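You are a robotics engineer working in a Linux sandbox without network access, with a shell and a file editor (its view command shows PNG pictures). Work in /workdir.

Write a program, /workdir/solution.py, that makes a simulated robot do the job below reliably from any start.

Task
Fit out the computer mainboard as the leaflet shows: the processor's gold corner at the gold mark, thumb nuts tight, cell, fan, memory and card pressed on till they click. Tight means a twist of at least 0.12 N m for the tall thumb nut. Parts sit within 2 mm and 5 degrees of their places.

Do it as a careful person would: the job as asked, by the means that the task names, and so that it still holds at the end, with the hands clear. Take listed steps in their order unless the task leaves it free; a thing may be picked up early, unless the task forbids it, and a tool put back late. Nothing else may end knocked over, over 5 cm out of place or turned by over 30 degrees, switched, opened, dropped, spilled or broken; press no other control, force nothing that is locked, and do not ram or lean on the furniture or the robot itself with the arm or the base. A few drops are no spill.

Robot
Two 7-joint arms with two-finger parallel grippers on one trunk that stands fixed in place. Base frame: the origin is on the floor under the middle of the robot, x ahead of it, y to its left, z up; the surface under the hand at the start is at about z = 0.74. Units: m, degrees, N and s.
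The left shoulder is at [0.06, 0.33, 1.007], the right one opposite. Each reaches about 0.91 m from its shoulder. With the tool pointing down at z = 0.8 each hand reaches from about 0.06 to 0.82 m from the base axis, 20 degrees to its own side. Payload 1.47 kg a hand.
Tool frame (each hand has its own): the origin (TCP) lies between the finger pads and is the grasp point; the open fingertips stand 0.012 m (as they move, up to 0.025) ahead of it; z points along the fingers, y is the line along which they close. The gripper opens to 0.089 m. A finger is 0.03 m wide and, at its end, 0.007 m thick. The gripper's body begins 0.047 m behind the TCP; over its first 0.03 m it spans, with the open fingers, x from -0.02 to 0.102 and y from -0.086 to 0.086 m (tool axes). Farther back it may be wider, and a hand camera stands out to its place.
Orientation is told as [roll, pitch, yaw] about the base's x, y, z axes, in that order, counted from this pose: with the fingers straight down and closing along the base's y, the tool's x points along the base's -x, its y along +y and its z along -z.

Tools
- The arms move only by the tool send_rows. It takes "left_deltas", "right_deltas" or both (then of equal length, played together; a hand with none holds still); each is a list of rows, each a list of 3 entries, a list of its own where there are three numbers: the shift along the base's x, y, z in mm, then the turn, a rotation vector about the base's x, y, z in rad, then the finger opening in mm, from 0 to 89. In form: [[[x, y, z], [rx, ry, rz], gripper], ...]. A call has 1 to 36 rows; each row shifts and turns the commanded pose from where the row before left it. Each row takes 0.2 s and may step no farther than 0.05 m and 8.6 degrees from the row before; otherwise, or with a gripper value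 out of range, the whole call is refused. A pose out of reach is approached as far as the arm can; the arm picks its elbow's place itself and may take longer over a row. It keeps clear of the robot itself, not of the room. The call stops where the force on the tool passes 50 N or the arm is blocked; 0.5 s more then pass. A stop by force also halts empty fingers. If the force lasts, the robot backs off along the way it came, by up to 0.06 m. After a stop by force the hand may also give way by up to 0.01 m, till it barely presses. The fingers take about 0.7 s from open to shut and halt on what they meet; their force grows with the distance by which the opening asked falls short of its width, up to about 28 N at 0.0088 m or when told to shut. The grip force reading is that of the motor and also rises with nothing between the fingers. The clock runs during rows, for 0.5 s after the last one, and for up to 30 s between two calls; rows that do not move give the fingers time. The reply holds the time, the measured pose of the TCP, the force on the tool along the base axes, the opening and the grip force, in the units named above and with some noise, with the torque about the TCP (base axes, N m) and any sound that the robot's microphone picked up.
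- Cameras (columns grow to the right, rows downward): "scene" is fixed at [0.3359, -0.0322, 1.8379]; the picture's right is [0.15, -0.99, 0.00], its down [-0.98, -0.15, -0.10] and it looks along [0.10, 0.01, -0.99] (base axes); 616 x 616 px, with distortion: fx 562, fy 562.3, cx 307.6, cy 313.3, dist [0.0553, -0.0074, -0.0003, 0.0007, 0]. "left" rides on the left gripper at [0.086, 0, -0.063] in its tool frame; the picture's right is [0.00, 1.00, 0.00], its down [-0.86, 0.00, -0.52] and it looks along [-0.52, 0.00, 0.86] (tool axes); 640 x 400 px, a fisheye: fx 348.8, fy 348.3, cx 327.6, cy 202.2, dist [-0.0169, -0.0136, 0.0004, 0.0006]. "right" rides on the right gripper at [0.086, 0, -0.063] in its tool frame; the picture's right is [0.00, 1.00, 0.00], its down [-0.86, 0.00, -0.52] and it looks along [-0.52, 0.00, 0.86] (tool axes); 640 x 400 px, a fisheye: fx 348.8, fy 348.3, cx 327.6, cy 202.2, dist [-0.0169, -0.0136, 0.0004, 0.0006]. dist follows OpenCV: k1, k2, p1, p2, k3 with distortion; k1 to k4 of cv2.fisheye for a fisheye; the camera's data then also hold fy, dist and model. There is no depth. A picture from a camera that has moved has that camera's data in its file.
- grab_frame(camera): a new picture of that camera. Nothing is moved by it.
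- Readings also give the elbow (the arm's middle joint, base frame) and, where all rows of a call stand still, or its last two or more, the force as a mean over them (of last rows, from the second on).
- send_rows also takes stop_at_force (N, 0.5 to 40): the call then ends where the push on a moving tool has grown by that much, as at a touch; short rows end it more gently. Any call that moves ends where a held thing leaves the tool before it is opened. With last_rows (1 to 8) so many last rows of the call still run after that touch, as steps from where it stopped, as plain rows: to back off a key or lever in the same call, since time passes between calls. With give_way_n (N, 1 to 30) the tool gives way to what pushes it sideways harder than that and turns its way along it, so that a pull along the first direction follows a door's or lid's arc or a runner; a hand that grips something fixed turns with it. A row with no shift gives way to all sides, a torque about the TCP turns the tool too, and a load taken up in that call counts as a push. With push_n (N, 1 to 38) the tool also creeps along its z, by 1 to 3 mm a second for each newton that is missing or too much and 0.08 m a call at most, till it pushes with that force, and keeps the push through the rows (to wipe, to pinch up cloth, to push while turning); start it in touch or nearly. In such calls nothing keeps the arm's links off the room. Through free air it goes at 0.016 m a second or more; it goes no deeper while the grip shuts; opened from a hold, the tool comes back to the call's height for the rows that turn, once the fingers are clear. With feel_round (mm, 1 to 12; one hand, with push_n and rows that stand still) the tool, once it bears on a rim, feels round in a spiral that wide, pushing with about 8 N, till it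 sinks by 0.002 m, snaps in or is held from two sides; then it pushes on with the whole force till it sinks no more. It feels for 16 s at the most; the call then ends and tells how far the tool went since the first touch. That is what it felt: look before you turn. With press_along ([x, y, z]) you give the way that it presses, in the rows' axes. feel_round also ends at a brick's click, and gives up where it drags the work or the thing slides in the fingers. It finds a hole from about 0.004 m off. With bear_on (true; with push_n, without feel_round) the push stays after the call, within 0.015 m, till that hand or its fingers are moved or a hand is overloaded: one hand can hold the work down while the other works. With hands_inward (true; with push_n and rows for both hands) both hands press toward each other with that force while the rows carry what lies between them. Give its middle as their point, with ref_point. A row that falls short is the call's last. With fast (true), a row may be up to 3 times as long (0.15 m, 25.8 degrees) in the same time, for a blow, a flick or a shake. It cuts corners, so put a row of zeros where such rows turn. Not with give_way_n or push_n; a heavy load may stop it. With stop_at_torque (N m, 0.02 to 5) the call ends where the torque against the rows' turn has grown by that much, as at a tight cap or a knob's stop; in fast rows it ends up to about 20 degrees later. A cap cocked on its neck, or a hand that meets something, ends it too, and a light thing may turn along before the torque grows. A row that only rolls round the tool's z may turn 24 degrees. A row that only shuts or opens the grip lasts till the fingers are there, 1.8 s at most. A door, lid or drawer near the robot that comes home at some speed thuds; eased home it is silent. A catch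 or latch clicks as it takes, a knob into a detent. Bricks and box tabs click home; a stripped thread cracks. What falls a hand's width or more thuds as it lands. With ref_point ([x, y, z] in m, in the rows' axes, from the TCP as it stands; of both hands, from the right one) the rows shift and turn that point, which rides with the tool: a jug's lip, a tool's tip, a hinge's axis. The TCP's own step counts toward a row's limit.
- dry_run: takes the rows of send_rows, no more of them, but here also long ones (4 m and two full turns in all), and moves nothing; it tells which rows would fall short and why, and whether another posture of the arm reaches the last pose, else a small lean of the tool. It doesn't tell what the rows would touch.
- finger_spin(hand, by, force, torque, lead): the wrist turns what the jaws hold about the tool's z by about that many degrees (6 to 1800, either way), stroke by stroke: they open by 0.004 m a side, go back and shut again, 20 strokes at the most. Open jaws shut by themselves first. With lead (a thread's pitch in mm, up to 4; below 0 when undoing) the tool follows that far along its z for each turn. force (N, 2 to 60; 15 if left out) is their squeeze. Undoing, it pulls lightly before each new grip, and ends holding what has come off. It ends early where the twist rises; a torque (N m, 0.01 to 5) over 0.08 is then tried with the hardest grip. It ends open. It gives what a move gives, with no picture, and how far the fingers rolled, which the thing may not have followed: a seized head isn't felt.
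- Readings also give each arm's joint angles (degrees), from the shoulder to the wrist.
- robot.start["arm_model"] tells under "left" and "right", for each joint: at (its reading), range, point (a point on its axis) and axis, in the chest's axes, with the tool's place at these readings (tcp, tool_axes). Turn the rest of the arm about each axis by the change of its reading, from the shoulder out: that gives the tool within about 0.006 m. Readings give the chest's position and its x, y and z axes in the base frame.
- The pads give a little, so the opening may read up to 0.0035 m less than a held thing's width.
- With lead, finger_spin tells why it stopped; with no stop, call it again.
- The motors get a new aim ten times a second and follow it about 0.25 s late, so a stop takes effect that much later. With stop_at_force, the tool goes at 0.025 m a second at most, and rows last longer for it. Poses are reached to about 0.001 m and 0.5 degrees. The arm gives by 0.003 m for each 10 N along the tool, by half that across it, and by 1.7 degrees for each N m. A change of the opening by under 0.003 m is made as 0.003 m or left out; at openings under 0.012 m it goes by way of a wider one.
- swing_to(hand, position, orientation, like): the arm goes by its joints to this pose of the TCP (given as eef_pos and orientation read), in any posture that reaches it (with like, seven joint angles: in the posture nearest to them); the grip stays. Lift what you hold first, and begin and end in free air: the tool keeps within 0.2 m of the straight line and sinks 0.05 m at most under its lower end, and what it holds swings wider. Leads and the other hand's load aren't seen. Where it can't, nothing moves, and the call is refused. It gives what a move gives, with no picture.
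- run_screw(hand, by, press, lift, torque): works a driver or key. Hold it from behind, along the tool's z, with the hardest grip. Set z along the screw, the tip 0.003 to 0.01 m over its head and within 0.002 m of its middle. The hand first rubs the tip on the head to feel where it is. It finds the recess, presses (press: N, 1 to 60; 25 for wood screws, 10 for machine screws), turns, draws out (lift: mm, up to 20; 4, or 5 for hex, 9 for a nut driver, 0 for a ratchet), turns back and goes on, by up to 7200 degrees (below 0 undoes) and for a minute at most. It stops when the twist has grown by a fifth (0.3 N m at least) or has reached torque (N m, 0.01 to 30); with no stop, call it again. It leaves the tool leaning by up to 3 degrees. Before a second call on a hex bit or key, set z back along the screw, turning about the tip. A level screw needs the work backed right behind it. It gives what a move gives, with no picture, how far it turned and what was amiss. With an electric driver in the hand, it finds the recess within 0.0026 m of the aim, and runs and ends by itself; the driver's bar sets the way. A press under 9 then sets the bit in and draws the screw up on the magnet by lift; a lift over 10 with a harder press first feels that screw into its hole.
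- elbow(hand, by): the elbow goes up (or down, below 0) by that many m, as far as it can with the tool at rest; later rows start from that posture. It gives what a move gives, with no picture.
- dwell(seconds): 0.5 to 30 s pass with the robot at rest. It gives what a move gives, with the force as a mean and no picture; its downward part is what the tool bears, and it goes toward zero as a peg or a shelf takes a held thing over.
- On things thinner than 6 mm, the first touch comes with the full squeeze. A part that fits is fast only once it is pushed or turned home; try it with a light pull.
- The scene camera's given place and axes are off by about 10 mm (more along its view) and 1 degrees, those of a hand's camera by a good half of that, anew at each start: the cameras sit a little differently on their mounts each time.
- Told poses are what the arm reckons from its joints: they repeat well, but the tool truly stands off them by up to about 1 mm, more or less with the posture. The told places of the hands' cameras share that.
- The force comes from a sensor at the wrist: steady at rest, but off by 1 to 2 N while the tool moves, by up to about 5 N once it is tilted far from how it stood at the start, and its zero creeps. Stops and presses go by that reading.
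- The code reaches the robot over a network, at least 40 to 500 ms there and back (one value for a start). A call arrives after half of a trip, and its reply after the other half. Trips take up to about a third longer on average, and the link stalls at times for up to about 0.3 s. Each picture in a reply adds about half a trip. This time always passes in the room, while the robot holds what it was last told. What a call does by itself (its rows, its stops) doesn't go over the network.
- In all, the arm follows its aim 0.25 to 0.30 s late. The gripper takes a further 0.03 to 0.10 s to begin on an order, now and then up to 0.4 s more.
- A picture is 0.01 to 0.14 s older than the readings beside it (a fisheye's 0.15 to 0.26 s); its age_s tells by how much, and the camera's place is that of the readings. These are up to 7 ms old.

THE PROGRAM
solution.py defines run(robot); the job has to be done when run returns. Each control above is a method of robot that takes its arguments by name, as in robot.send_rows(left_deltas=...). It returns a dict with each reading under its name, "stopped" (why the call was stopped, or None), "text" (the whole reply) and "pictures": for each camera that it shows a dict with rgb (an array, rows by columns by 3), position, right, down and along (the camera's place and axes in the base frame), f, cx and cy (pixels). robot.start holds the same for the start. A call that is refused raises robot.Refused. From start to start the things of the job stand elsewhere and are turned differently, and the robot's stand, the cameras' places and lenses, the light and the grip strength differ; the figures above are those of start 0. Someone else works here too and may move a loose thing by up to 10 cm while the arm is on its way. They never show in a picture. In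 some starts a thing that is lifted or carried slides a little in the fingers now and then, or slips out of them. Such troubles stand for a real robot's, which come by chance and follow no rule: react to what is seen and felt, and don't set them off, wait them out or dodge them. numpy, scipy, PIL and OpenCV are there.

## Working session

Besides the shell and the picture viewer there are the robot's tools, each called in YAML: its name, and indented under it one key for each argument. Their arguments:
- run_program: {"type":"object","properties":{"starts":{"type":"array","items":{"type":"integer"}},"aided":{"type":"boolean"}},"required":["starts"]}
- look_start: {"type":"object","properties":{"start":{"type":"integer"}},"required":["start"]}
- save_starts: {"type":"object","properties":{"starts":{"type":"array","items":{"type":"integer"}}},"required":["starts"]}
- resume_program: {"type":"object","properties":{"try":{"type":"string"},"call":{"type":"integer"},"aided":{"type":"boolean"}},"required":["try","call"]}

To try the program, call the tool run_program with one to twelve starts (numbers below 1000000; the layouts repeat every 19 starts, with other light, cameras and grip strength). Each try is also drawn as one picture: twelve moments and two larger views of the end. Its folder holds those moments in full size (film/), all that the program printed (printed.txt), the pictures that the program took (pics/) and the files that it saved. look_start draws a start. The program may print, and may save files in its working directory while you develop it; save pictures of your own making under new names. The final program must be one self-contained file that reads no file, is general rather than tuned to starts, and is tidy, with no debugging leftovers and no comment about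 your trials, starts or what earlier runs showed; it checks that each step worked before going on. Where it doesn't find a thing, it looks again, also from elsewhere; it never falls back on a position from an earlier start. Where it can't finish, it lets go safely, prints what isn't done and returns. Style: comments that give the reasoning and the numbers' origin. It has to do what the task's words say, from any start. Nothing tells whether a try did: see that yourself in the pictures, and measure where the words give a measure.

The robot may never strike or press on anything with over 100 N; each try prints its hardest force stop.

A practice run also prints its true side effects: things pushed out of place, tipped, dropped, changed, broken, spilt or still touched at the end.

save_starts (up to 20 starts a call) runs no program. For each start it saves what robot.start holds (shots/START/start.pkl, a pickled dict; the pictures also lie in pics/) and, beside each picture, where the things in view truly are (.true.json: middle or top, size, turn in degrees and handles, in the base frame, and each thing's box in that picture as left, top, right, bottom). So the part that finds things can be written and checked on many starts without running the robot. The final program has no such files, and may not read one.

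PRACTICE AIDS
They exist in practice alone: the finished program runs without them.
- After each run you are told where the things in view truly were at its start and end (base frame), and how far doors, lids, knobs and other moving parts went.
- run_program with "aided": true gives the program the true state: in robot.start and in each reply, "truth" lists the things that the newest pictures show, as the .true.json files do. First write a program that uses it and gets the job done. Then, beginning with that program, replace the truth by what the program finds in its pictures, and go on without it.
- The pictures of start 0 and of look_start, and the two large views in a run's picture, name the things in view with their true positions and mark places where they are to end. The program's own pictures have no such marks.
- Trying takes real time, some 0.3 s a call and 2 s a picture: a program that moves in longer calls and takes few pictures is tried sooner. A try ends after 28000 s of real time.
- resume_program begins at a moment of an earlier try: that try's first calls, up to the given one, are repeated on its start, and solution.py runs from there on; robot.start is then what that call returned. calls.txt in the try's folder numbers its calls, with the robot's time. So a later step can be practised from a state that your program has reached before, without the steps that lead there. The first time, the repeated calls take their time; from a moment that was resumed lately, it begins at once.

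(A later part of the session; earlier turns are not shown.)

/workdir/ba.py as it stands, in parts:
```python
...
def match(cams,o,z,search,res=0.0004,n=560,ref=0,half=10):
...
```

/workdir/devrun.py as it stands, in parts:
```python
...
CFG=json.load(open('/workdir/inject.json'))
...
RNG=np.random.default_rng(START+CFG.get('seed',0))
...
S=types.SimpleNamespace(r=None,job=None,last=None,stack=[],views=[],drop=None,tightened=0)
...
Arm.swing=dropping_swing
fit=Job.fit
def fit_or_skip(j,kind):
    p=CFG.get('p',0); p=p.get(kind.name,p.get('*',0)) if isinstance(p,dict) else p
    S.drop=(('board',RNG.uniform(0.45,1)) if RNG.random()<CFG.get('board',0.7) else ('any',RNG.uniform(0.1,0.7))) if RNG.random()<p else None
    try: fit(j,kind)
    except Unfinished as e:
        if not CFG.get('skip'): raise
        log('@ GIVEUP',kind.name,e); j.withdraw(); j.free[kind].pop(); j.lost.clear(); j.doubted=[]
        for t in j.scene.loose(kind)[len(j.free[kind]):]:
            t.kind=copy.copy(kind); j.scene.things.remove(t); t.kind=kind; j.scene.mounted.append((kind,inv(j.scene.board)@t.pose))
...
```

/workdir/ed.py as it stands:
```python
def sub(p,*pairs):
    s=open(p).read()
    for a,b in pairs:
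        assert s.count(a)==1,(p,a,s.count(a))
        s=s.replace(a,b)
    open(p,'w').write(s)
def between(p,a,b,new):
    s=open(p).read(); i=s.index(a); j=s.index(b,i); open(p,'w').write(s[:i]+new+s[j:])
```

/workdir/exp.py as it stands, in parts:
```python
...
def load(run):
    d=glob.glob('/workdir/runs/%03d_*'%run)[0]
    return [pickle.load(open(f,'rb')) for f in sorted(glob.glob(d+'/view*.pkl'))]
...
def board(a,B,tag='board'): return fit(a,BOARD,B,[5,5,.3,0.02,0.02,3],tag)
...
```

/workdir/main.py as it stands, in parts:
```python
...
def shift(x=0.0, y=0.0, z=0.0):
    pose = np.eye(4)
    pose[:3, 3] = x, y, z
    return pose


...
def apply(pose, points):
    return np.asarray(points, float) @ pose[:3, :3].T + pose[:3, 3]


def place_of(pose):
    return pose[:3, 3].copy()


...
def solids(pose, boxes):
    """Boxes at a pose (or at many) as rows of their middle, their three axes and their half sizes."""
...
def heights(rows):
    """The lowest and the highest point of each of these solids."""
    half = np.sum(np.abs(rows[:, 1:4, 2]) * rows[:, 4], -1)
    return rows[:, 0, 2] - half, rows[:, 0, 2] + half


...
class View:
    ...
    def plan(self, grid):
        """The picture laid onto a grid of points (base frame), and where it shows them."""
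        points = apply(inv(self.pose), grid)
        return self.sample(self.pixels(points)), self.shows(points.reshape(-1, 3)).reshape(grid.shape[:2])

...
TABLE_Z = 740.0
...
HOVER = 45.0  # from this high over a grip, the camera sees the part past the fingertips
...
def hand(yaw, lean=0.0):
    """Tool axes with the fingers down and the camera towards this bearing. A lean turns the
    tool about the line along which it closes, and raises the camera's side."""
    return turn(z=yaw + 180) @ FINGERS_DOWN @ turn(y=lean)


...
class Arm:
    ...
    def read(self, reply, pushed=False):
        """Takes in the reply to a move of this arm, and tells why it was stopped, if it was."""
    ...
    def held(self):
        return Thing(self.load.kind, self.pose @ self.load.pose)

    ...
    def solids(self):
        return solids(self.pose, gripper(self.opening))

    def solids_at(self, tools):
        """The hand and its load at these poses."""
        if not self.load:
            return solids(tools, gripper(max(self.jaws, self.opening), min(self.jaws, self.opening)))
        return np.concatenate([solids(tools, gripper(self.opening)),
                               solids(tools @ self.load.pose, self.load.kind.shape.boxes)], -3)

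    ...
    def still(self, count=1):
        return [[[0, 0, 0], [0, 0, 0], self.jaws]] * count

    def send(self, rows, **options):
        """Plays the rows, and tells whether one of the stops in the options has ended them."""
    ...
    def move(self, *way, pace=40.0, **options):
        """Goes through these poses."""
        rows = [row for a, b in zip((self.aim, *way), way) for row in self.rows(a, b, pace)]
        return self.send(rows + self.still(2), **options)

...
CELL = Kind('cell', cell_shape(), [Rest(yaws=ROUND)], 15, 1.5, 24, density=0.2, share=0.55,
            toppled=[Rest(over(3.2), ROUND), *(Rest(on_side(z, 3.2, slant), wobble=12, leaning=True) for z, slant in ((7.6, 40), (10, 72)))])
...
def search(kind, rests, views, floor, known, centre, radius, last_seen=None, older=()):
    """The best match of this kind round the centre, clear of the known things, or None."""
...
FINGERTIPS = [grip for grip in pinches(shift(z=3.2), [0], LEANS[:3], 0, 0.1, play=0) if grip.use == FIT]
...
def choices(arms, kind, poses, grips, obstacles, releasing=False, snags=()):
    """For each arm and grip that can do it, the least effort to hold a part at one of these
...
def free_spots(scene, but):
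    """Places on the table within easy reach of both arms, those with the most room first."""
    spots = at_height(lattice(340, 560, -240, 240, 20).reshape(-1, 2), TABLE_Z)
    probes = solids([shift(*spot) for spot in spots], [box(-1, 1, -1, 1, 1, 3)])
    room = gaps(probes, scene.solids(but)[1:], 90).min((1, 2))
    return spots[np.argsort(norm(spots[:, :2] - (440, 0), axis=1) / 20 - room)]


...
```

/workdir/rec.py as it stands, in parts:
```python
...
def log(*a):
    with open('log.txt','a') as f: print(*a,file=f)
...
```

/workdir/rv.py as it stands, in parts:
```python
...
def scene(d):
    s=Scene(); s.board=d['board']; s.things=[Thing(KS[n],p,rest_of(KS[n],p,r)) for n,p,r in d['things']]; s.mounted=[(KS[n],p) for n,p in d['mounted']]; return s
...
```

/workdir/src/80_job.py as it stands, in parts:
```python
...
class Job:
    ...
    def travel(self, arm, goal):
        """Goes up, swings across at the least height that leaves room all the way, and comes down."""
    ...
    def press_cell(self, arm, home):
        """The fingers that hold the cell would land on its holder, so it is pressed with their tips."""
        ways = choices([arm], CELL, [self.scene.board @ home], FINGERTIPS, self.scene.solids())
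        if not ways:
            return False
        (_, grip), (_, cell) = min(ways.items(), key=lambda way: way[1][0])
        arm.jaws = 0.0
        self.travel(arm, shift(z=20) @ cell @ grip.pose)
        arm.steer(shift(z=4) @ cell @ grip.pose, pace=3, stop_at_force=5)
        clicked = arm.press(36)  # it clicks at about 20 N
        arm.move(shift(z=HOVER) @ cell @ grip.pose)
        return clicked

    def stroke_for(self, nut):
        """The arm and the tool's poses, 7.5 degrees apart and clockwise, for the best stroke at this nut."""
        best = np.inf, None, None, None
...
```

```bash
cd /workdir; for s in 195 208; do awk '/@ PLAN cell/{f=1} /@ DONE cell/{f=0} f' runs/027_start$s/log.txt | sed -e 's/send_ //; s/ rows / /; s/, /,/g; s/([0-9.]*s)$//; s/ t=[0-9]*//; s/ q \[[^]]*\]//; s/ 0deg//; s/  */ /g' | grep -v ' pic ' | cut -c1-170; done | head -120
```

```text
@ PLAN cell [559.7 390.4 752.5] left g0(F w20 c0.0) cost 11.3 to [-58. -42. 2.2] 1s 12:19:51
@ pick_up
#127 L swing -> [604.1,391.0,846.5] [-0.1,-0.2,-89.8] F [0.1,-0.3,0.3] T [0.05,0.0,0.01] o19.9 0.0 
#128 L 3 [-0.1 -0. 0. ] g32.0 -> [604.4,390.2,846.6] [0.0,-0.1,-89.9] F [0.2,0.0,0.5] T [0.01,0.01,0.01] o32.0 0.0 
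#130 L 5 [-45. 0. -25.] g32.0 -> [559.1,390.1,821.4] [0.0,-0.1,-89.9] F [-0.2,-0.3,0.3] T [0.04,-0.04,0.01] o32.0 0.1 
@ examine cell [559.4 390.2 750.9] yaw -0.0 tilt 0.0 share 1.00 ev 32 rest 0 TRUE-mid [ 0.6 -0.2 0.5] tilt 0 yaw -90.0 moved [-0.3 -0.3 0. ] 0s
#132 L 3 [ 0.3 0.1 -9.8] g32.0 -> [560.0,390.3,812.2] [0.0,-0.1,-89.9] F [0.2,0.1,0.5] T [0.0,0.02,0.01] o32.0 0.0 
#133 L 12 [ -0.6 -0.1 -27.6] g32.0 {'stop_at_force': 5} -> [559.1,390.7,783.6] [0.0,-0.1,-89.9] F [-0.3,-0.1,0.6] T [0.02,-0.06,0.02] o32.0 0.1 
#134 L 17 [ 0.3 -0.5 -8.5] g32.0 {'stop_at_force': 3} -> [558.8,390.8,774.7] [-0.2,0.4,-90.4] F [0.2,-0.1,0.6] T [0.01,0.02,0.01] o32.0 0.1 
#135 L 3 [0 0 0] g10.0 -> [558.9,390.7,774.7] [-0.2,0.4,-90.4] F [0.1,-0.2,0.5] T [0.02,0.01,0.01] o19.9 24.0 
@ hold True 19.9 of 20.0 [-0.5 0. -1.9]
#136 L 7 [ 0. 0. 20.] g10.0 {'stop_at_force': 10} -> [559.0,390.7,795.0] [-0.2,0.4,-90.4] F [0.1,-0.2,0.3] T [0.04,0.0,0.01] o19.9 24.1 
#137 L 3 [ 0. 0. 25.] g10.0 -> [559.1,391.0,820.1] [-0.2,0.4,-90.4] F [0.1,-0.4,0.2] T [0.07,-0.01,0.02] o19.9 24.1 
@ insert
#138 L 3 [-0.7 1.1 12.3] g10.0 -> [558.1,391.8,832.3] [-0.2,0.4,-90.4] F [0.1,-0.1,0.4] T [0.03,0.0,0.02] o19.9 23.8 
#139 L swing -> [621.8,34.2,833.1] [0.0,0.4,86.2] F [0.1,-0.4,0.9] T [0.06,0.01,0.02] o19.9 23.7 
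#140 L 3 [ -0. -0.1 -20. ] g10.0 -> [621.2,34.7,812.9] [0.0,0.4,86.3] F [-0.1,-0.4,0.5] T [0.06,-0.03,0.02] o19.9 23.4 
@ board [583.3 95.3 756.6] yaw 86.2 tilt 0.0 0.85 of 208 [-0.2 -0.3 0.2 0. 0. 0.1]
@ load1 [-0.6 0. -0.1] [ 0. -0.1 0. ] 13/16 foot [-56.8 -41.8 32.7] yaw -179.9 tilt 0.1 TRUE-mid [-0.3 -0.8 0.1] tilt 4 yaw 87.0
#142 L 3 [ -0.1 -0.8 -12.9] g10.0 -> [621.3,33.5,800.1] [0.0,0.5,86.3] F [0.4,-0.1,1.0] T [0.02,0.05,0.02] o19.9 23.8 
#143 L 3 [-0. 0.1 -4.9] g10.0 -> [621.1,33.6,795.2] [0.0,0.4,86.3] F [0.1,-0.2,0.5] T [0.03,0.0,0.02] o19.9 24.0 
@ board [583.2 95.5 756.7] yaw 86.2 tilt 0.0 0.81 of 147 [-0. 0.3 0.3 0. 0. -0. ]
@ load1 [ 0. 0. -0.] [ 0. -0.1 -0. ] 14/16 foot [-58.2 -41.9 14.9] yaw -179.9 tilt 0.2 TRUE-mid [-0.2 -0.7 0.8] tilt 5 yaw 87.0
#145 L 3 [ 0.1 0.2 -3.9] g10.0 -> [621.4,33.5,791.0] [0.0,0.4,86.3] F [0.1,-0.1,0.4] T [0.02,0.01,0.02] o19.9 23.3 
#146 L 3 [-0.2 0.3 -2.7] g10.0 -> [621.2,33.5,789.2] [0.2,1.1,85.8] F [0.1,-0.4,0.9] T [0.06,0.01,0.02] o19.9 24.0 
#147 L 14 [ 0. 0.3 -7.7] 1deg g10.0 {'stop_at_force': 4} -> [621.8,33.8,784.4] [0.0,0.4,86.3] F [0.1,0.4,0.3] T [-0.06,0.02,0.01] o19.9 24.0 ['stopped in row 13 (left han
@ lowered True [-57.9 -42.6 4.1] yaw -179.9 tilt 0.2
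@ release [-57.9 -42.6 4.1] yaw -179.9 tilt 0.2
#148 L 3 [0 0 0] g27.0 -> [622.0,33.7,784.4] [0.0,0.4,86.3] F [0.1,0.3,0.4] T [-0.05,0.01,0.01] o26.5 0.1 
#149 L 6 [ 0.2 -0.1 10. ] g27.0 -> [621.7,33.7,794.1] [0.0,0.4,86.3] F [-0.1,-0.1,0.5] T [0.01,-0.02,0.02] o26.5 0.0 
#150 L 3 [ 0. 0. 35.] g27.0 -> [621.8,33.7,829.7] [0.0,0.4,86.3] F [0.1,-0.2,0.4] T [0.03,0.01,0.01] o26.5 0.1 
@ press_cell
#151 L swing -> [620.8,27.5,827.0] [0.1,8.1,86.3] F [0.0,-0.3,0.3] T [0.04,0.01,0.01] o26.5 0.1 
#152 L 3 [ -0. -0.1 -20. ] g0.0 -> [620.8,27.3,807.0] [0.1,8.0,86.3] F [-0.1,0.2,0.3] T [-0.03,-0.01,0.01] o0.0 22.2 
#153 L 8 [ -0. 0.1 -16. ] g0.0 {'stop_at_force': 5} -> [620.8,27.2,790.9] [0.1,8.0,86.3] F [0.3,-0.3,0.4] T [0.04,0.04,0.01] o0.0 22.9 
@ press from 
#154 L 3 [ 0. 0. -1.5] g0.0 -> [620.8,27.4,788.9] [0.1,8.0,86.3] F [0.3,-0.3,0.5] T [0.05,0.04,0.01] o0.0 22.6 
#155 L 3 [ 0. 0. -1.5] g0.0 -> [620.9,27.6,788.1] [0.1,8.0,86.3] F [0.4,-0.3,0.8] T [0.04,0.05,0.01] o0.0 22.0 
#156 L 3 [ 0. 0. -1.5] g0.0 -> [621.1,27.4,787.9] [0.0,8.0,86.4] F [-0.8,0.3,3.7] T [0.08,0.07,0.02] o0.0 21.5 
#157 L 3 [-0.7 0.4 -3. ] g0.0 -> [621.0,27.4,787.7] [-0.2,8.0,86.3] F [-0.9,0.4,7.4] T [0.12,0.07,0.02] o0.0 22.0 
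#158 L 3 [-0.8 0.4 -3. ] g0.0 -> [621.0,27.3,787.3] [-0.3,8.0,86.3] F [-1.4,0.2,9.8] T [0.13,0.09,0.03] o0.0 22.4 
#159 L 3 [-0.9 0.4 -3. ] g0.0 -> [620.9,27.3,786.8] [-0.5,8.0,86.3] F [-2.9,1.4,14.1] T [0.22,0.09,0.04] o0.0 21.7 
#160 L 3 [-1.2 0.6 -3. ] g0.0 -> [620.6,27.6,786.2] [-0.1,8.0,85.9] F [-1.6,0.6,15.5] T [0.23,0.01,0.04] o0.0 22.8 ['heard: snap'] 
#161 L 3 [-0.9 0.5 -3. ] g0.0 -> [620.5,27.6,786.1] [-0.2,8.0,85.9] F [-3.0,0.9,19.8] T [0.27,0.05,0.05] o0.0 21.9 
#162 L 6 [ 4.2 -2.2 14.6] 1deg g0.0 -> [620.7,27.4,786.7] [-0.3,8.1,85.9] F [-1.2,-0.1,3.4] T [0.12,0.01,0.02] o0.0 22.1 
@ pressed True 
#163 L 4 [ 0.3 -0.2 45.9] g0.0 -> [621.0,26.8,831.4] [-0.3,8.2,85.9] F [0.3,-0.1,0.6] T [0.01,0.05,0.01] o0.0 22.7 
@ PLAN cell [559.7 340.5 752.5] left g0(F w20 c0.0) cost 11.5 to [-58. -42. 2.2] 1s 12:19:28
@ pick_up
#127 L swing -> [559.9,295.6,846.6] [0.1,-0.2,-180.0] F [0.1,0.0,0.7] T [0.01,0.02,-0.01] o20.0 0.0 
#128 L 3 [ 0. 0. -0.] g32.0 -> [559.8,295.5,846.6] [0.1,-0.2,-180.0] F [0.2,0.0,0.7] T [0.01,0.02,-0.01] o32.0 0.1 
#130 L 5 [ 0. 45. -25.] g32.0 -> [559.7,340.5,821.5] [0.1,-0.2,-179.9] F [0.2,-0.2,0.6] T [0.04,0.02,-0.02] o32.0 0.1 
@ examine cell [559.6 340.6 751. ] yaw -0.0 tilt 0.0 share 1.00 ev 32 rest 0 TRUE-mid [ 0.4 -0.6 0.4] tilt 0 yaw -90.0 moved [-0.1 0.1 0.2] 0s
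#132 L 3 [-0.1 0.1 -9.8] g32.0 -> [559.2,340.5,811.2] [-0.2,0.2,-180.0] F [0.3,-0.1,0.5] T [0.02,0.04,-0.01] o32.0 0.1 
#133 L 11 [ 0.4 0.1 -26.5] g32.0 {'stop_at_force': 5} -> [559.8,340.5,785.6] [0.1,-0.2,-180.0] F [0.4,-0.3,0.7] T [0.06,0.05,-0.01] o32.0 0.0 
#134 L 20 [ -0.2 0.1 -10.4] g32.0 {'stop_at_force': 3} -> [559.4,340.3,775.1] [-0.2,0.2,-180.0] F [0.4,-0.4,0.7] T [0.07,0.06,-0.01] o32.0 0.0 
#135 L 3 [0 0 0] g10.0 -> [559.4,340.3,775.1] [-0.2,0.2,-180.0] F [0.5,-0.4,0.7] T [0.07,0.08,-0.01] o20.0 24.1 
@ hold True 20.0 of 20.0 [ 0.2 0. -1.6]
#136 L 7 [ 0. 0. 20.] g10.0 {'stop_at_force': 10} -> [559.6,340.8,794.9] [-0.2,0.2,-180.0] F [0.3,-0.1,0.7] T [0.02,0.04,-0.02] o20.0 24.3 
#137 L 3 [ 0. 0. 25.] g10.0 -> [559.2,340.5,819.8] [-0.2,0.2,-180.0] F [0.4,-0.4,0.4] T [0.07,0.06,-0.01] o20.0 24.7 
@ insert
#138 L 3 [-0.6 -0.2 13.9] g10.0 -> [558.9,340.5,833.2] [-0.2,0.2,-180.0] F [0.4,-0.2,0.7] T [0.04,0.06,-0.02] o20.0 24.1 
#139 L swing -> [604.2,116.6,833.2] [0.0,0.2,86.6] F [0.0,-0.3,0.4] T [0.05,0.0,-0.02] o20.0 24.4 
#140 L 3 [ -0. 0. -20.] g10.0 -> [604.8,117.2,814.0] [-0.1,0.2,86.5] F [0.2,-0.3,0.7] T [0.05,0.03,-0.02] o20.0 24.5 
@ board [642.8 56.3 756.4] yaw -93.7 tilt 0.0 0.78 of 320 [-0.1 0.1 -0. 0. 0. -0. ]
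@ load1 [-0.4 -0. -0.1] [ 0. -0.1 -0. ] 13/16 foot [-58.5 -41.7 33.6] yaw 0.2 tilt 0.2 TRUE-mid [ 0.1 -0.4 0.4] tilt 3 yaw 176.0
#142 L 3 [ -0.1 -0.2 -13.2] g10.0 -> [604.3,116.8,800.6] [-0.1,0.2,86.5] F [0.1,-0.2,0.6] T [0.04,0.02,-0.02] o20.0 24.3 
#143 L 3 [ 0.3 -0.1 -5.2] g10.0 -> [604.9,116.5,795.5] [0.3,0.5,86.0] F [0.4,-0.2,0.5] T [0.03,0.06,-0.01] o20.0 23.9 
@ board [643.1 56. 756.2] yaw -93.6 tilt 0.0 0.75 of 288 [ 0.4 -0.3 -0.2 0. 0. 0. ]
@ load1 [-0. -0. 0.] [ 0. -0. 0.] 13/16 foot [-58. -42.1 15.3] yaw -0.4 tilt 0.3 TRUE-mid [ 0.2 -0.6 0.9] tilt 3 yaw 176.0
#145 L 3 [-0. -0.1 -4.3] g10.0 -> [605.0,116.5,791.0] [-0.1,0.2,86.5] F [0.2,-0.1,0.8] T [0.01,0.03,-0.01] o20.0 24.1 
#146 L 3 [-0.1 -0.1 -2.8] g10.0 -> [605.0,116.5,788.0] [-0.1,0.2,86.5] F [0.1,-0.3,0.5] T [0.05,0.01,-0.02] o20.0 24.4 
#147 L 12 [-0.1 -0.1 -6.6] g10.0 {'stop_at_force': 4} -> [604.9,116.6,784.3] [-0.1,0.2,86.5] F [-0.1,-0.1,0.9] T [0.05,0.05,-0.01] o20.0 24.8 ['stopped in row 8 (left han
@ lowered True [-58.2 -41.9 4.1] yaw 0.1 tilt 0.2
@ release [-58.2 -41.9 4.1] yaw 0.1 tilt 0.2
#148 L 3 [0 0 0] g27.0 -> [604.9,116.6,784.3] [0.3,0.5,86.5] F [0.3,-0.3,0.5] T [0.05,0.04,-0.02] o26.8 0.0 
#149 L 6 [ 0. 0. 10.] g27.0 -> [604.9,116.6,794.4] [0.3,0.5,86.5] F [0.4,-0.2,0.4] T [0.03,0.06,-0.02] o26.8 0.1 
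#150 L 3 [ 0. 0. 35.] g27.0 -> [604.6,115.9,829.5] [0.3,0.5,86.5] F [0.3,-0.4,0.6] T [0.06,0.06,-0.01] o26.8 0.0 
@ press_cell
#151 L swing -> [604.7,108.7,826.5] [0.1,8.2,86.3] F [0.3,-0.8,0.5] T [0.11,0.04,-0.02] o26.8 0.0 
#152 L 3 [ -0. 0. -20.] g0.0 -> [604.0,108.6,806.3] [0.1,8.2,86.3] F [0.3,-0.5,0.5] T [0.09,0.04,-0.02] o0.0 22.9 
#153 L 8 [ 0.4 0.5 -15.8] g0.0 {'stop_at_force': 5} -> [605.2,109.4,791.0] [-0.2,7.9,86.3] F [0.1,-0.3,0.5] T [0.06,0.03,-0.02] o0.0 22.3 
@ press from 
#154 L 3 [ 0. 0. -1.5] g0.0 -> [605.2,109.4,789.9] [-0.2,7.9,86.3] F [0.4,-0.2,0.7] T [0.05,0.06,-0.02] o0.0 22.4 
#155 L 3 [ 0.1 0. -1.5] g0.0 -> [605.2,109.5,788.0] [-0.2,7.9,86.3] F [0.1,-0.4,0.7] T [0.06,0.0,-0.01] o0.0 22.1 
#156 L 3 [ 0. -0. -1.5] g0.0 -> [605.5,109.4,787.8] [-0.2,7.8,86.3] F [-1.1,0.1,3.9] T [0.12,0.04,-0.01] o0.0 22.6 
#157 L 3 [-0.8 0.3 -3. ] g0.0 -> [605.5,109.5,787.6] [-0.5,7.8,86.3] F [-0.5,0.2,6.3] T [0.12,0.01,-0.01] o0.0 22.4 
#158 L 3 [-0.7 0.3 -3. ] g0.0 -> [605.4,109.7,786.7] [-0.3,7.7,86.3] F [-1.8,-0.1,10.8] T [0.18,0.03,0.0] o0.0 22.1 
#159 L 3 [-0.9 0.3 -3. ] g0.0 -> [605.3,109.8,786.6] [-0.6,8.0,86.3] F [-2.1,0.0,14.6] T [0.22,0.01,0.0] o0.0 22.0 
#160 L 3 [-1. 0.3 -3. ] g0.0 -> [605.3,109.8,786.6] [-0.6,7.9,86.3] F [-3.7,0.8,18.1] T [0.25,0.08,0.02] o0.0 22.7 
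#161 L 3 [-1.3 0.4 -3. ] g0.0 -> [605.4,109.7,786.5] [-0.5,7.8,86.3] F [-1.8,-0.2,20.7] T [0.24,0.04,0.0] o0.0 22.4 
#162 L 3 [-0.9 0.2 -3. ] g0.0 -> [605.4,109.7,786.5] [-0.6,7.7,86.4] F [-3.6,1.4,25.5] T [0.31,0.07,0.01] o0.0 22.2 
#163 L 3 [-1.3 0.6 -3. ] g0.0 -> [605.4,109.8,786.4] [-0.5,7.9,86.4] F [-1.9,0.1,28.3] T [0.36,0.02,-0.01] o0.0 22.2 
#164 L 3 [-1. 0.3 -3. ] g0.0 -> [605.3,109.8,786.4] [-0.6,7.9,86.4] F [-3.5,-0.2,32.9] T [0.4,0.06,0.01] o0.0 21.9 
#165 L 3 [-1.3 0.2 -3. ] g0.0 -> [605.3,109.7,786.3] [-0.7,7.8,86.5] F [-5.1,1.4,37.7] T [0.48,0.1,0.01] o0.0 21.6 
#166 L 10 [ 9.6 -2.9 27.1] 2deg g0.0 -> [605.7,109.6,787.6] [-0.8,7.8,86.5] F [-1.1,-0.1,3.5] T [0.07,0.0,-0.01] o0.0 21.7 
@ pressed False 
#167 L 4 [-0.9 -0.6 45.2] 1deg g0.0 -> [604.8,108.9,831.1] [0.0,7.9,86.1] F [0.0,-0.3,0.5] T [0.06,0.0,-0.02] o0.0 22.8 
@ press_cell
#168 L swing -> [604.9,109.4,806.5] [0.0,7.9,86.1] F [0.0,-0.4,0.5] T [0.07,-0.01,-0.02] o0.0 23.0 
#169 L 3 [-0. -0. -0.] g0.0 -> [604.7,109.6,806.6] [0.0,7.9,86.1] F [0.1,-0.5,0.5] T [0.09,0.01,-0.02] o0.0 22.6 
#170 L 8 [ -0.3 -0.5 -16.1] g0.0 {'stop_at_force': 5} -> [604.4,108.4,789.9] [0.0,7.9,86.6] F [-0.1,-0.2,0.6] T [0.04,-0.01,-0.02] o0.0 22.9 
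@ press from 
#171 L 3 [ 0. 0. -1.5] g0.0 -> [604.5,108.5,789.1] [0.0,7.9,86.6] F [0.0,-0.4,0.6] T [0.07,0.0,-0.02] o0.0 23.0 
#172 L 3 [ 0. -0. -1.5] g0.0 -> [604.7,108.4,788.1] [-0.1,7.9,86.6] F [0.2,-0.6,2.2] T [0.11,0.01,-0.01] o0.0 21.9 
#173 L 3 [ 0.1 -0.1 -1.5] g0.0 -> [604.9,108.4,787.9] [0.0,7.9,86.6] F [-0.8,-0.3,4.5] T [0.14,0.01,0.0] o0.0 22.1 
#174 L 3 [-0.7 0.2 -3. ] g0.0 -> [604.9,108.3,787.6] [-0.3,7.8,86.6] F [-1.2,-0.2,8.5] T [0.2,-0.01,0.0] o0.0 22.3 
#175 L 3 [-0.8 0.2 -3. ] g0.0 -> [604.9,108.4,786.8] [-0.3,8.0,86.6] F [-1.8,-0.1,12.3] T [0.24,0.06,0.0] o0.0 22.4 
#176 L 3 [-0.9 0.2 -3. ] g0.0 -> [604.4,108.5,786.2] [-0.3,8.0,86.6] F [-2.9,0.9,15.2] T [0.3,0.06,0.01] o0.0 21.8 ['heard: snap'] 
#177 L 3 [-1.1 0.4 -3. ] g0.0 -> [604.7,108.6,786.1] [0.0,8.0,86.7] F [-3.9,1.0,20.0] T [0.35,0.09,0.02] o0.0 21.4 
#178 L 6 [ 4. -1. 12.2] 1deg g0.0 -> [604.7,108.4,786.7] [0.0,8.0,86.7] F [-0.3,-0.1,3.6] T [0.1,0.02,-0.02] o0.0 21.8 
@ pressed True 
#179 L 4 [-0.3 0.5 45.4] g0.0 -> [604.3,109.0,831.2] [0.1,8.1,86.3] F [0.2,-0.4,0.6] T [0.07,0.03,-0.02] o0.0 22.7 
```

```bash
cd /workdir; cat > cp.py <<'E'
import glob,re,numpy as np
for f in sorted(glob.glob('runs/02[2-9]*/log.txt')+glob.glob('runs/03*/log.txt')):
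    L=open(f).read().split('\n'); board=None
    for i,l in enumerate(L):
        if l.startswith('@ board'): m=re.match(r'@ board \[(.*?)\] yaw (\S+)',l); board=np.array(m.group(1).split(),float),float(m.group(2))
        if l.startswith('@ press_cell'):
            j=next((k for k in range(i,min(i+45,len(L))) if L[k].startswith('@ pressed')),None)
            if j is None: continue
            l=L[j-2]; p=np.array(eval(re.search(r'-> (\[.*?\])',l).group(1))); o=eval(re.search(r'-> \[.*?\] (\[.*?\])',l).group(1)); F=eval(re.search(r' F (\[.*?\])',l).group(1))
            a=np.radians(board[1]); c=board[0][:2]+np.array([[np.cos(a),-np.sin(a)],[np.sin(a),np.cos(a)]])@[-58,-42]
            y=np.radians(o[2]); d=p[:2]-c
            print(f.split('/')[1],L[j][10:15],'along %.1f across %.1f z %.1f lean %.1f roll %.1f F %.0f'%(d@[np.cos(y),np.sin(y)],d@[-np.sin(y),np.cos(y)],p[2]-756.4,o[1],o[0],F[2]),'yaw rel %.0f'%((o[2]-board[1]+180)%360-180))
E
python3 cp.py
```

```text
022_start0 True  along 0.6 across -0.2 z 28.3 lean 0.1 roll -0.7 F 19 yaw rel 165
022_start10 True  along -0.4 across -0.3 z 28.2 lean 0.3 roll -0.7 F 18 yaw rel 165
022_start11 True  along 0.2 across -0.1 z 28.4 lean 0.1 roll 0.9 F 18 yaw rel -45
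022_start12 True  along -0.5 across -1.1 z 28.3 lean 0.1 roll -0.6 F 19 yaw rel 180
022_start13 True  along -0.6 across 0.3 z 27.8 lean 0.3 roll 0.6 F 20 yaw rel -30
022_start2 True  along 0.1 across -0.6 z 27.7 lean 0.5 roll -0.7 F 16 yaw rel -165
022_start3 True  along -0.5 across 0.4 z 28.2 lean 0.1 roll -0.8 F 18 yaw rel 150
022_start7 True  along -0.3 across -0.3 z 28.9 lean 0.5 roll 0.5 F 17 yaw rel -105
022_start8 True  along 0.4 across -0.9 z 28.8 lean 0.2 roll -0.2 F 17 yaw rel -165
023_start1 True  along 0.1 across -0.8 z 29.0 lean 0.8 roll 0.0 F 16 yaw rel -120
024_start101 True  along 0.2 across -0.1 z 28.2 lean 0.0 roll 0.6 F 19 yaw rel -15
024_start104 True  along -0.1 across 0.6 z 28.6 lean 0.7 roll -0.4 F 16 yaw rel 30
024_start105 True  along 0.3 across -0.1 z 29.3 lean 1.0 roll 0.2 F 18 yaw rel -90
024_start108 False along 0.5 across -1.1 z 29.3 lean 0.7 roll 2.5 F 40 yaw rel -30
024_start108 False along 1.1 across -0.3 z 29.6 lean 0.3 roll 1.6 F 37 yaw rel -30
024_start108 False along -0.5 across -1.4 z 29.4 lean 0.4 roll 2.0 F 36 yaw rel -30
024_start108 True  along 0.1 across -0.3 z 28.7 lean 0.1 roll 0.8 F 14 yaw rel -30
024_start109 True  along -0.0 across -0.6 z 28.4 lean -0.1 roll -0.3 F 16 yaw rel -165
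024_start110 True  along -0.5 across 0.4 z 29.0 lean 0.7 roll -0.3 F 17 yaw rel -135
024_start111 True  along 0.5 across 1.0 z 28.3 lean 0.6 roll 0.1 F 15 yaw rel -120
024_start112 True  along 0.1 across 0.6 z 28.0 lean 0.1 roll -0.6 F 18 yaw rel 165
024_start113 True  along -0.3 across -0.0 z 28.8 lean 0.4 roll 0.4 F 20 yaw rel -90
024_start96 True  along -0.6 across -0.7 z 28.1 lean 0.2 roll 0.8 F 17 yaw rel -60
025_start109 True  along -1.1 across -0.2 z 28.3 lean 0.3 roll -0.4 F 16 yaw rel -150
025_start111 True  along -0.2 across -0.2 z 28.2 lean 0.8 roll 0.0 F 18 yaw rel -135
025_start113 True  along 0.1 across -0.3 z 28.9 lean 0.5 roll 0.4 F 15 yaw rel -75
026_start191 True  along -7.7 across -0.8 z 30.0 lean 8.1 roll -0.2 F 14 yaw rel -180
026_start195 True  along -6.7 across -0.5 z 29.7 lean 8.0 roll -0.8 F 18 yaw rel 0
026_start196 True  along -7.1 across 0.5 z 29.3 lean 7.8 roll -0.7 F 22 yaw rel -180
026_start199 True  along -7.5 across 0.1 z 29.9 lean 7.8 roll -0.7 F 15 yaw rel -0
026_start200 True  along -6.7 across -0.0 z 29.7 lean 8.1 roll -0.7 F 21 yaw rel 180
026_start204 True  along -7.7 across 0.0 z 29.9 lean 7.7 roll -0.4 F 16 yaw rel -180
026_start205 True  along -8.4 across -0.5 z 29.8 lean 7.5 roll -0.6 F 15 yaw rel -180
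026_start207 True  along -7.0 across -0.1 z 29.2 lean 8.1 roll -0.7 F 18 yaw rel 180
027_start195 True  along -7.3 across 0.2 z 29.7 lean 8.0 roll -0.2 F 20 yaw rel -0
027_start199 True  along -7.7 across 0.7 z 29.7 lean 7.7 roll -0.1 F 18 yaw rel 0
027_start206 True  along -7.6 across -1.0 z 30.0 lean 8.2 roll -0.5 F 20 yaw rel 180
027_start208 False along -6.8 across -0.9 z 29.9 lean 7.8 roll -0.7 F 38 yaw rel -180
027_start208 True  along -7.9 across -0.3 z 29.7 lean 8.0 roll 0.0 F 20 yaw rel -180
```

```bash
cd /workdir; python3 - <<'E'
from ed import *
sub('src/80_job.py',
("""        ways = choices([arm], CELL, [self.scene.board @ home], FINGERTIPS, self.scene.solids())
""","""        ways = choices([arm], CELL, [self.scene.board @ home], FINGERTIPS, self.scene.solids(), snags=self.scene.snags)
"""),
("""        arm.move(shift(z=HOVER) @ cell @ grip.pose)
        return clicked
""","""        arm.move(shift(z=HOVER) @ cell @ grip.pose)
        if not clicked:
            self.scene.snags.append(cell @ grip.pose)
        return clicked
"""))
sub('devrun.py',
("fit=Job.fit\n","""pick=Job.pick_up
def pick_and_drop(j,thing,plan):
    pick(j,thing,plan); arm=plan.arm; mode=CFG.get('stage',{}).get(thing.kind.name)
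    if not mode or not S.stage: return
    S.stage=False; a=RNG.uniform(0,2*np.pi)
    if mode[0]=='lift':
        off=RNG.uniform(*mode[1:3]); arm.move(shift(off*np.cos(a),off*np.sin(a),-HOVER+mode[3])@arm.aim,pace=10)
    else:
        spot=free_spots(j.scene,None)[int(RNG.integers(0,6))]; tool=hand(0,mode[1])
        tool=shift(*spot-apply(tool@arm.load.pose,thing.kind.middle))@tool
        low=min(heights(arm.solids_at(tool))[0]); tool=shift(z=TABLE_Z+2-low)@tool
        j.travel(arm,shift(z=30)@tool); arm.move(tool,pace=5)
    log('@ DROP',thing.kind.name,'at',place_of(arm.held.pose))
    S.r.send_rows(**{arm.name+'_deltas':[[[0,0,0],[0,0,0],min(arm.grip.width+24,88)]]*4+[[[0,0,10],[0,0,0],min(arm.grip.width+24,88)]]*4})
    arm.aim=shift(z=40)@arm.aim; arm.send(arm.still(4))
Job.pick_up=pick_and_drop
fit=Job.fit
"""),
("def fit_or_skip(j,kind):\n","def fit_or_skip(j,kind):\n    S.stage=True\n"))
E
echo '{"p":0,"skip":true,"stage":{"cell":["lift",6.5,9,4],"spacer":["tip",55],"processor":["lift",9,16,6]},"order":[[["processor",1],["cell",1],["spacer",2]]]}' > inject.json; python3 -c "import dev"
```

```text
(no output)
```

run_program:
  starts: [192,193,197,202]
  aided: true

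```text
start 192: the program ran to its end; ended at 614 s after 372 calls; force stops 0; side effects: none; picture: runs/028_start192/film.png
truly, at the start (base frame, m): computer mainboard middle [0.683, 0.025, 0.761], turned -96.0 degrees; processor middle [0.61, 0.205, 0.753], turned -90.0 degrees; finned heat sink middle [0.492, -0.107, 0.759], turned -65.0 degrees; nylon spacer middle [0.537, 0.298, 0.746], turned 118.0 degrees; nylon spacer middle [0.707, 0.18, 0.75], turned -42.0 degrees; nylon spacer middle [0.512, 0.179, 0.746], turned 74.0 degrees; nylon spacer middle [0.496, 0.04, 0.746], turned -16.0 degrees; coin cell middle [0.61, 0.29, 0.753], turned -90.0 degrees; tall thumb nut middle [0.719, 0.353, 0.752], turned -178.0 degrees; tall thumb nut middle [0.723, 0.276, 0.752], turned 45.0 degrees; tall thumb nut middle [0.86, 0.257, 0.747], turned -80.0 degrees; tall thumb nut middle [0.751, 0.174, 0.752], turned -19.0 degrees; square fan middle [0.595, -0.421, 0.747], turned 11.0 degrees; memory stick middle [0.739, -0.134, 0.761], turned -92.0 degrees; memory stick middle [0.738, -0.176, 0.761], turned -92.0 degrees; network card middle [0.725, -0.344, 0.75], turned 20.0 degrees
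truly, at the end (base frame, m): computer mainboard middle [0.683, 0.025, 0.761], turned -96.0 degrees; processor middle [0.719, 0.039, 0.763], turned -95.0 degrees; finned heat sink middle [0.543, -0.183, 0.759], turned -62.0 degrees; nylon spacer middle [0.675, 0.006, 0.762], turned 14.0 degrees; nylon spacer middle [0.373, 0.11, 0.746], turned 119.0 degrees; nylon spacer middle [0.403, -0.003, 0.746], turned 17.0 degrees; nylon spacer middle [0.683, 0.081, 0.762], turned -30.0 degrees; coin cell middle [0.648, 0.087, 0.759], turned -145.0 degrees; tall thumb nut middle [0.719, 0.355, 0.751], turned 117.0 degrees; tall thumb nut middle [0.724, 0.275, 0.751], turned -20.0 degrees; tall thumb nut middle [0.86, 0.257, 0.747], turned -80.0 degrees; tall thumb nut middle [0.75, 0.172, 0.751], turned -84.0 degrees; square fan middle [0.595, -0.421, 0.747], turned 11.0 degrees; memory stick middle [0.739, -0.134, 0.761], turned -92.0 degrees; memory stick middle [0.738, -0.176, 0.761], turned -92.0 degrees; network card middle [0.725, -0.344, 0.75], turned 20.0 degrees

start 193: the program ran to its end; ended at 622 s after 346 calls; force stops 0; side effects: none; picture: runs/028_start193/film.png
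truly, at the start (base frame, m): computer mainboard middle [0.637, 0.009, 0.761], turned -92.0 degrees; processor middle [0.56, 0.205, 0.753], turned -90.0 degrees; finned heat sink middle [0.452, -0.088, 0.759], turned -1.0 degrees; nylon spacer middle [0.437, 0.091, 0.746], turned -61.0 degrees; nylon spacer middle [0.552, 0.389, 0.746], turned -154.0 degrees; nylon spacer middle [0.629, 0.452, 0.746], turned -28.0 degrees; nylon spacer middle [0.449, 0.347, 0.746], turned -154.0 degrees; coin cell middle [0.56, 0.29, 0.753], turned -90.0 degrees; tall thumb nut middle [0.735, 0.396, 0.747], turned -118.0 degrees; tall thumb nut middle [0.794, 0.264, 0.747], turned -84.0 degrees; tall thumb nut middle [0.76, 0.195, 0.747], turned 57.0 degrees; tall thumb nut middle [0.706, 0.156, 0.75], turned -155.0 degrees; square fan middle [0.403, -0.222, 0.747], turned 63.0 degrees; memory stick middle [0.642, -0.188, 0.761], turned -80.0 degrees; memory stick middle [0.649, -0.229, 0.761], turned -80.0 degrees; network card middle [0.632, -0.369, 0.751], turned -35.0 degrees
truly, at the end (base frame, m): computer mainboard middle [0.637, 0.009, 0.761], turned -92.0 degrees; processor middle [0.669, 0.027, 0.762], turned -92.0 degrees; finned heat sink middle [0.473, -0.041, 0.759], turned -6.0 degrees; nylon spacer middle [0.337, 0.041, 0.746], turned -94.0 degrees; nylon spacer middle [0.384, 0.14, 0.746], turned -92.0 degrees; nylon spacer middle [0.633, 0.065, 0.762], turned 158.0 degrees; nylon spacer middle [0.631, -0.01, 0.762], turned -162.0 degrees; coin cell middle [0.597, 0.069, 0.759], turned -93.0 degrees; tall thumb nut middle [0.735, 0.396, 0.747], turned -118.0 degrees; tall thumb nut middle [0.794, 0.264, 0.747], turned -84.0 degrees; tall thumb nut middle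 [0.76, 0.195, 0.747], turned 57.0 degrees; tall thumb nut middle [0.71, 0.122, 0.748], turned 84.0 degrees; square fan middle [0.403, -0.222, 0.747], turned 63.0 degrees; memory stick middle [0.642, -0.188, 0.761], turned -80.0 degrees; memory stick middle [0.649, -0.229, 0.761], turned -80.0 degrees; network card middle [0.632, -0.369, 0.751], turned -35.0 degrees

start 197: the program ran to its end; ended at 605 s after 334 calls; force stops 0; side effects: none; picture: runs/028_start197/film.png
truly, at the start (base frame, m): computer mainboard middle [0.638, 0.003, 0.761], turned -84.0 degrees; processor middle [0.61, 0.205, 0.753], turned -90.0 degrees; finned heat sink middle [0.531, -0.218, 0.759], turned -87.0 degrees; nylon spacer middle [0.483, 0.157, 0.746], turned 26.0 degrees; nylon spacer middle [0.692, 0.333, 0.75], turned -157.0 degrees; nylon spacer middle [0.505, 0.261, 0.746], turned -119.0 degrees; nylon spacer middle [0.464, -0.042, 0.746], turned 53.0 degrees; coin cell middle [0.61, 0.29, 0.753], turned -90.0 degrees; tall thumb nut middle [0.594, 0.393, 0.747], turned 115.0 degrees; tall thumb nut middle [0.782, 0.267, 0.749], turned 127.0 degrees; tall thumb nut middle [0.731, 0.203, 0.752], turned -92.0 degrees; tall thumb nut middle [0.779, 0.163, 0.749], turned 164.0 degrees; square fan middle [0.408, -0.23, 0.747], turned 51.0 degrees; memory stick middle [0.733, -0.155, 0.761], turned -90.0 degrees; memory stick middle [0.733, -0.197, 0.761], turned -90.0 degrees; network card middle [0.758, -0.288, 0.752], turned -97.0 degrees
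truly, at the end (base frame, m): computer mainboard middle [0.638, 0.003, 0.761], turned -84.0 degrees; processor middle [0.668, 0.024, 0.762], turned -84.0 degrees; finned heat sink middle [0.531, -0.218, 0.759], turned -87.0 degrees; nylon spacer middle [0.372, 0.046, 0.746], turned -90.0 degrees; nylon spacer middle [0.634, -0.018, 0.762], turned 119.0 degrees; nylon spacer middle [0.356, -0.063, 0.746], turned -89.0 degrees; nylon spacer middle [0.627, 0.057, 0.762], turned -62.0 degrees; coin cell middle [0.591, 0.056, 0.759], turned 171.0 degrees; tall thumb nut middle [0.594, 0.393, 0.747], turned 115.0 degrees; tall thumb nut middle [0.783, 0.268, 0.749], turned 42.0 degrees; tall thumb nut middle [0.733, 0.203, 0.752], turned -28.0 degrees; tall thumb nut middle [0.78, 0.165, 0.749], turned 78.0 degrees; square fan middle [0.408, -0.23, 0.747], turned 51.0 degrees; memory stick middle [0.733, -0.155, 0.761], turned -90.0 degrees; memory stick middle [0.733, -0.197, 0.761], turned -90.0 degrees; network card middle [0.758, -0.288, 0.752], turned -97.0 degrees

start 202: the program ran to its end; ended at 704 s after 376 calls; force stops 0; side effects: none; picture: runs/028_start202/film.png
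truly, at the start (base frame, m): computer mainboard middle [0.582, 0.005, 0.761], turned -93.0 degrees; processor middle [0.542, 0.24, 0.753], turned -95.0 degrees; finned heat sink middle [0.469, -0.189, 0.759], turned -27.0 degrees; nylon spacer middle [0.579, 0.359, 0.75], turned 61.0 degrees; nylon spacer middle [0.47, 0.185, 0.746], turned -65.0 degrees; nylon spacer middle [0.517, 0.324, 0.75], turned -24.0 degrees; nylon spacer middle [0.437, 0.129, 0.746], turned 172.0 degrees; coin cell middle [0.549, 0.325, 0.753], turned -95.0 degrees; tall thumb nut middle [0.687, 0.415, 0.747], turned -131.0 degrees; tall thumb nut middle [0.771, 0.294, 0.747], turned 75.0 degrees; tall thumb nut middle [0.684, 0.207, 0.752], turned 60.0 degrees; tall thumb nut middle [0.73, 0.087, 0.747], turned 126.0 degrees; square fan middle [0.383, -0.385, 0.747], turned 49.0 degrees; memory stick middle [0.643, -0.159, 0.761], turned -87.0 degrees; memory stick middle [0.645, -0.201, 0.761], turned -87.0 degrees; network card middle [0.71, -0.343, 0.75], turned 157.0 degrees
truly, at the end (base frame, m): computer mainboard middle [0.582, 0.005, 0.761], turned -93.0 degrees; processor middle [0.615, 0.021, 0.762], turned -93.0 degrees; finned heat sink middle [0.469, -0.189, 0.759], turned -27.0 degrees; nylon spacer middle [0.377, 0.118, 0.746], turned 92.0 degrees; nylon spacer middle [0.575, -0.014, 0.762], turned -33.0 degrees; nylon spacer middle [0.65, -0.018, 0.762], turned -25.0 degrees; nylon spacer middle [0.352, 0.008, 0.746], turned -78.0 degrees; coin cell middle [0.543, 0.065, 0.759], turned 16.0 degrees; tall thumb nut middle [0.687, 0.415, 0.747], turned -131.0 degrees; tall thumb nut middle [0.771, 0.294, 0.747], turned 75.0 degrees; tall thumb nut middle [0.682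, 0.208, 0.751], turned 123.0 degrees; tall thumb nut middle [0.73, 0.087, 0.747], turned 126.0 degrees; square fan middle [0.383, -0.385, 0.747], turned 49.0 degrees; memory stick middle [0.643, -0.159, 0.761], turned -87.0 degrees; memory stick middle [0.645, -0.201, 0.761], turned -87.0 degrees; network card middle [0.71, -0.343, 0.75], turned 157.0 degrees
```

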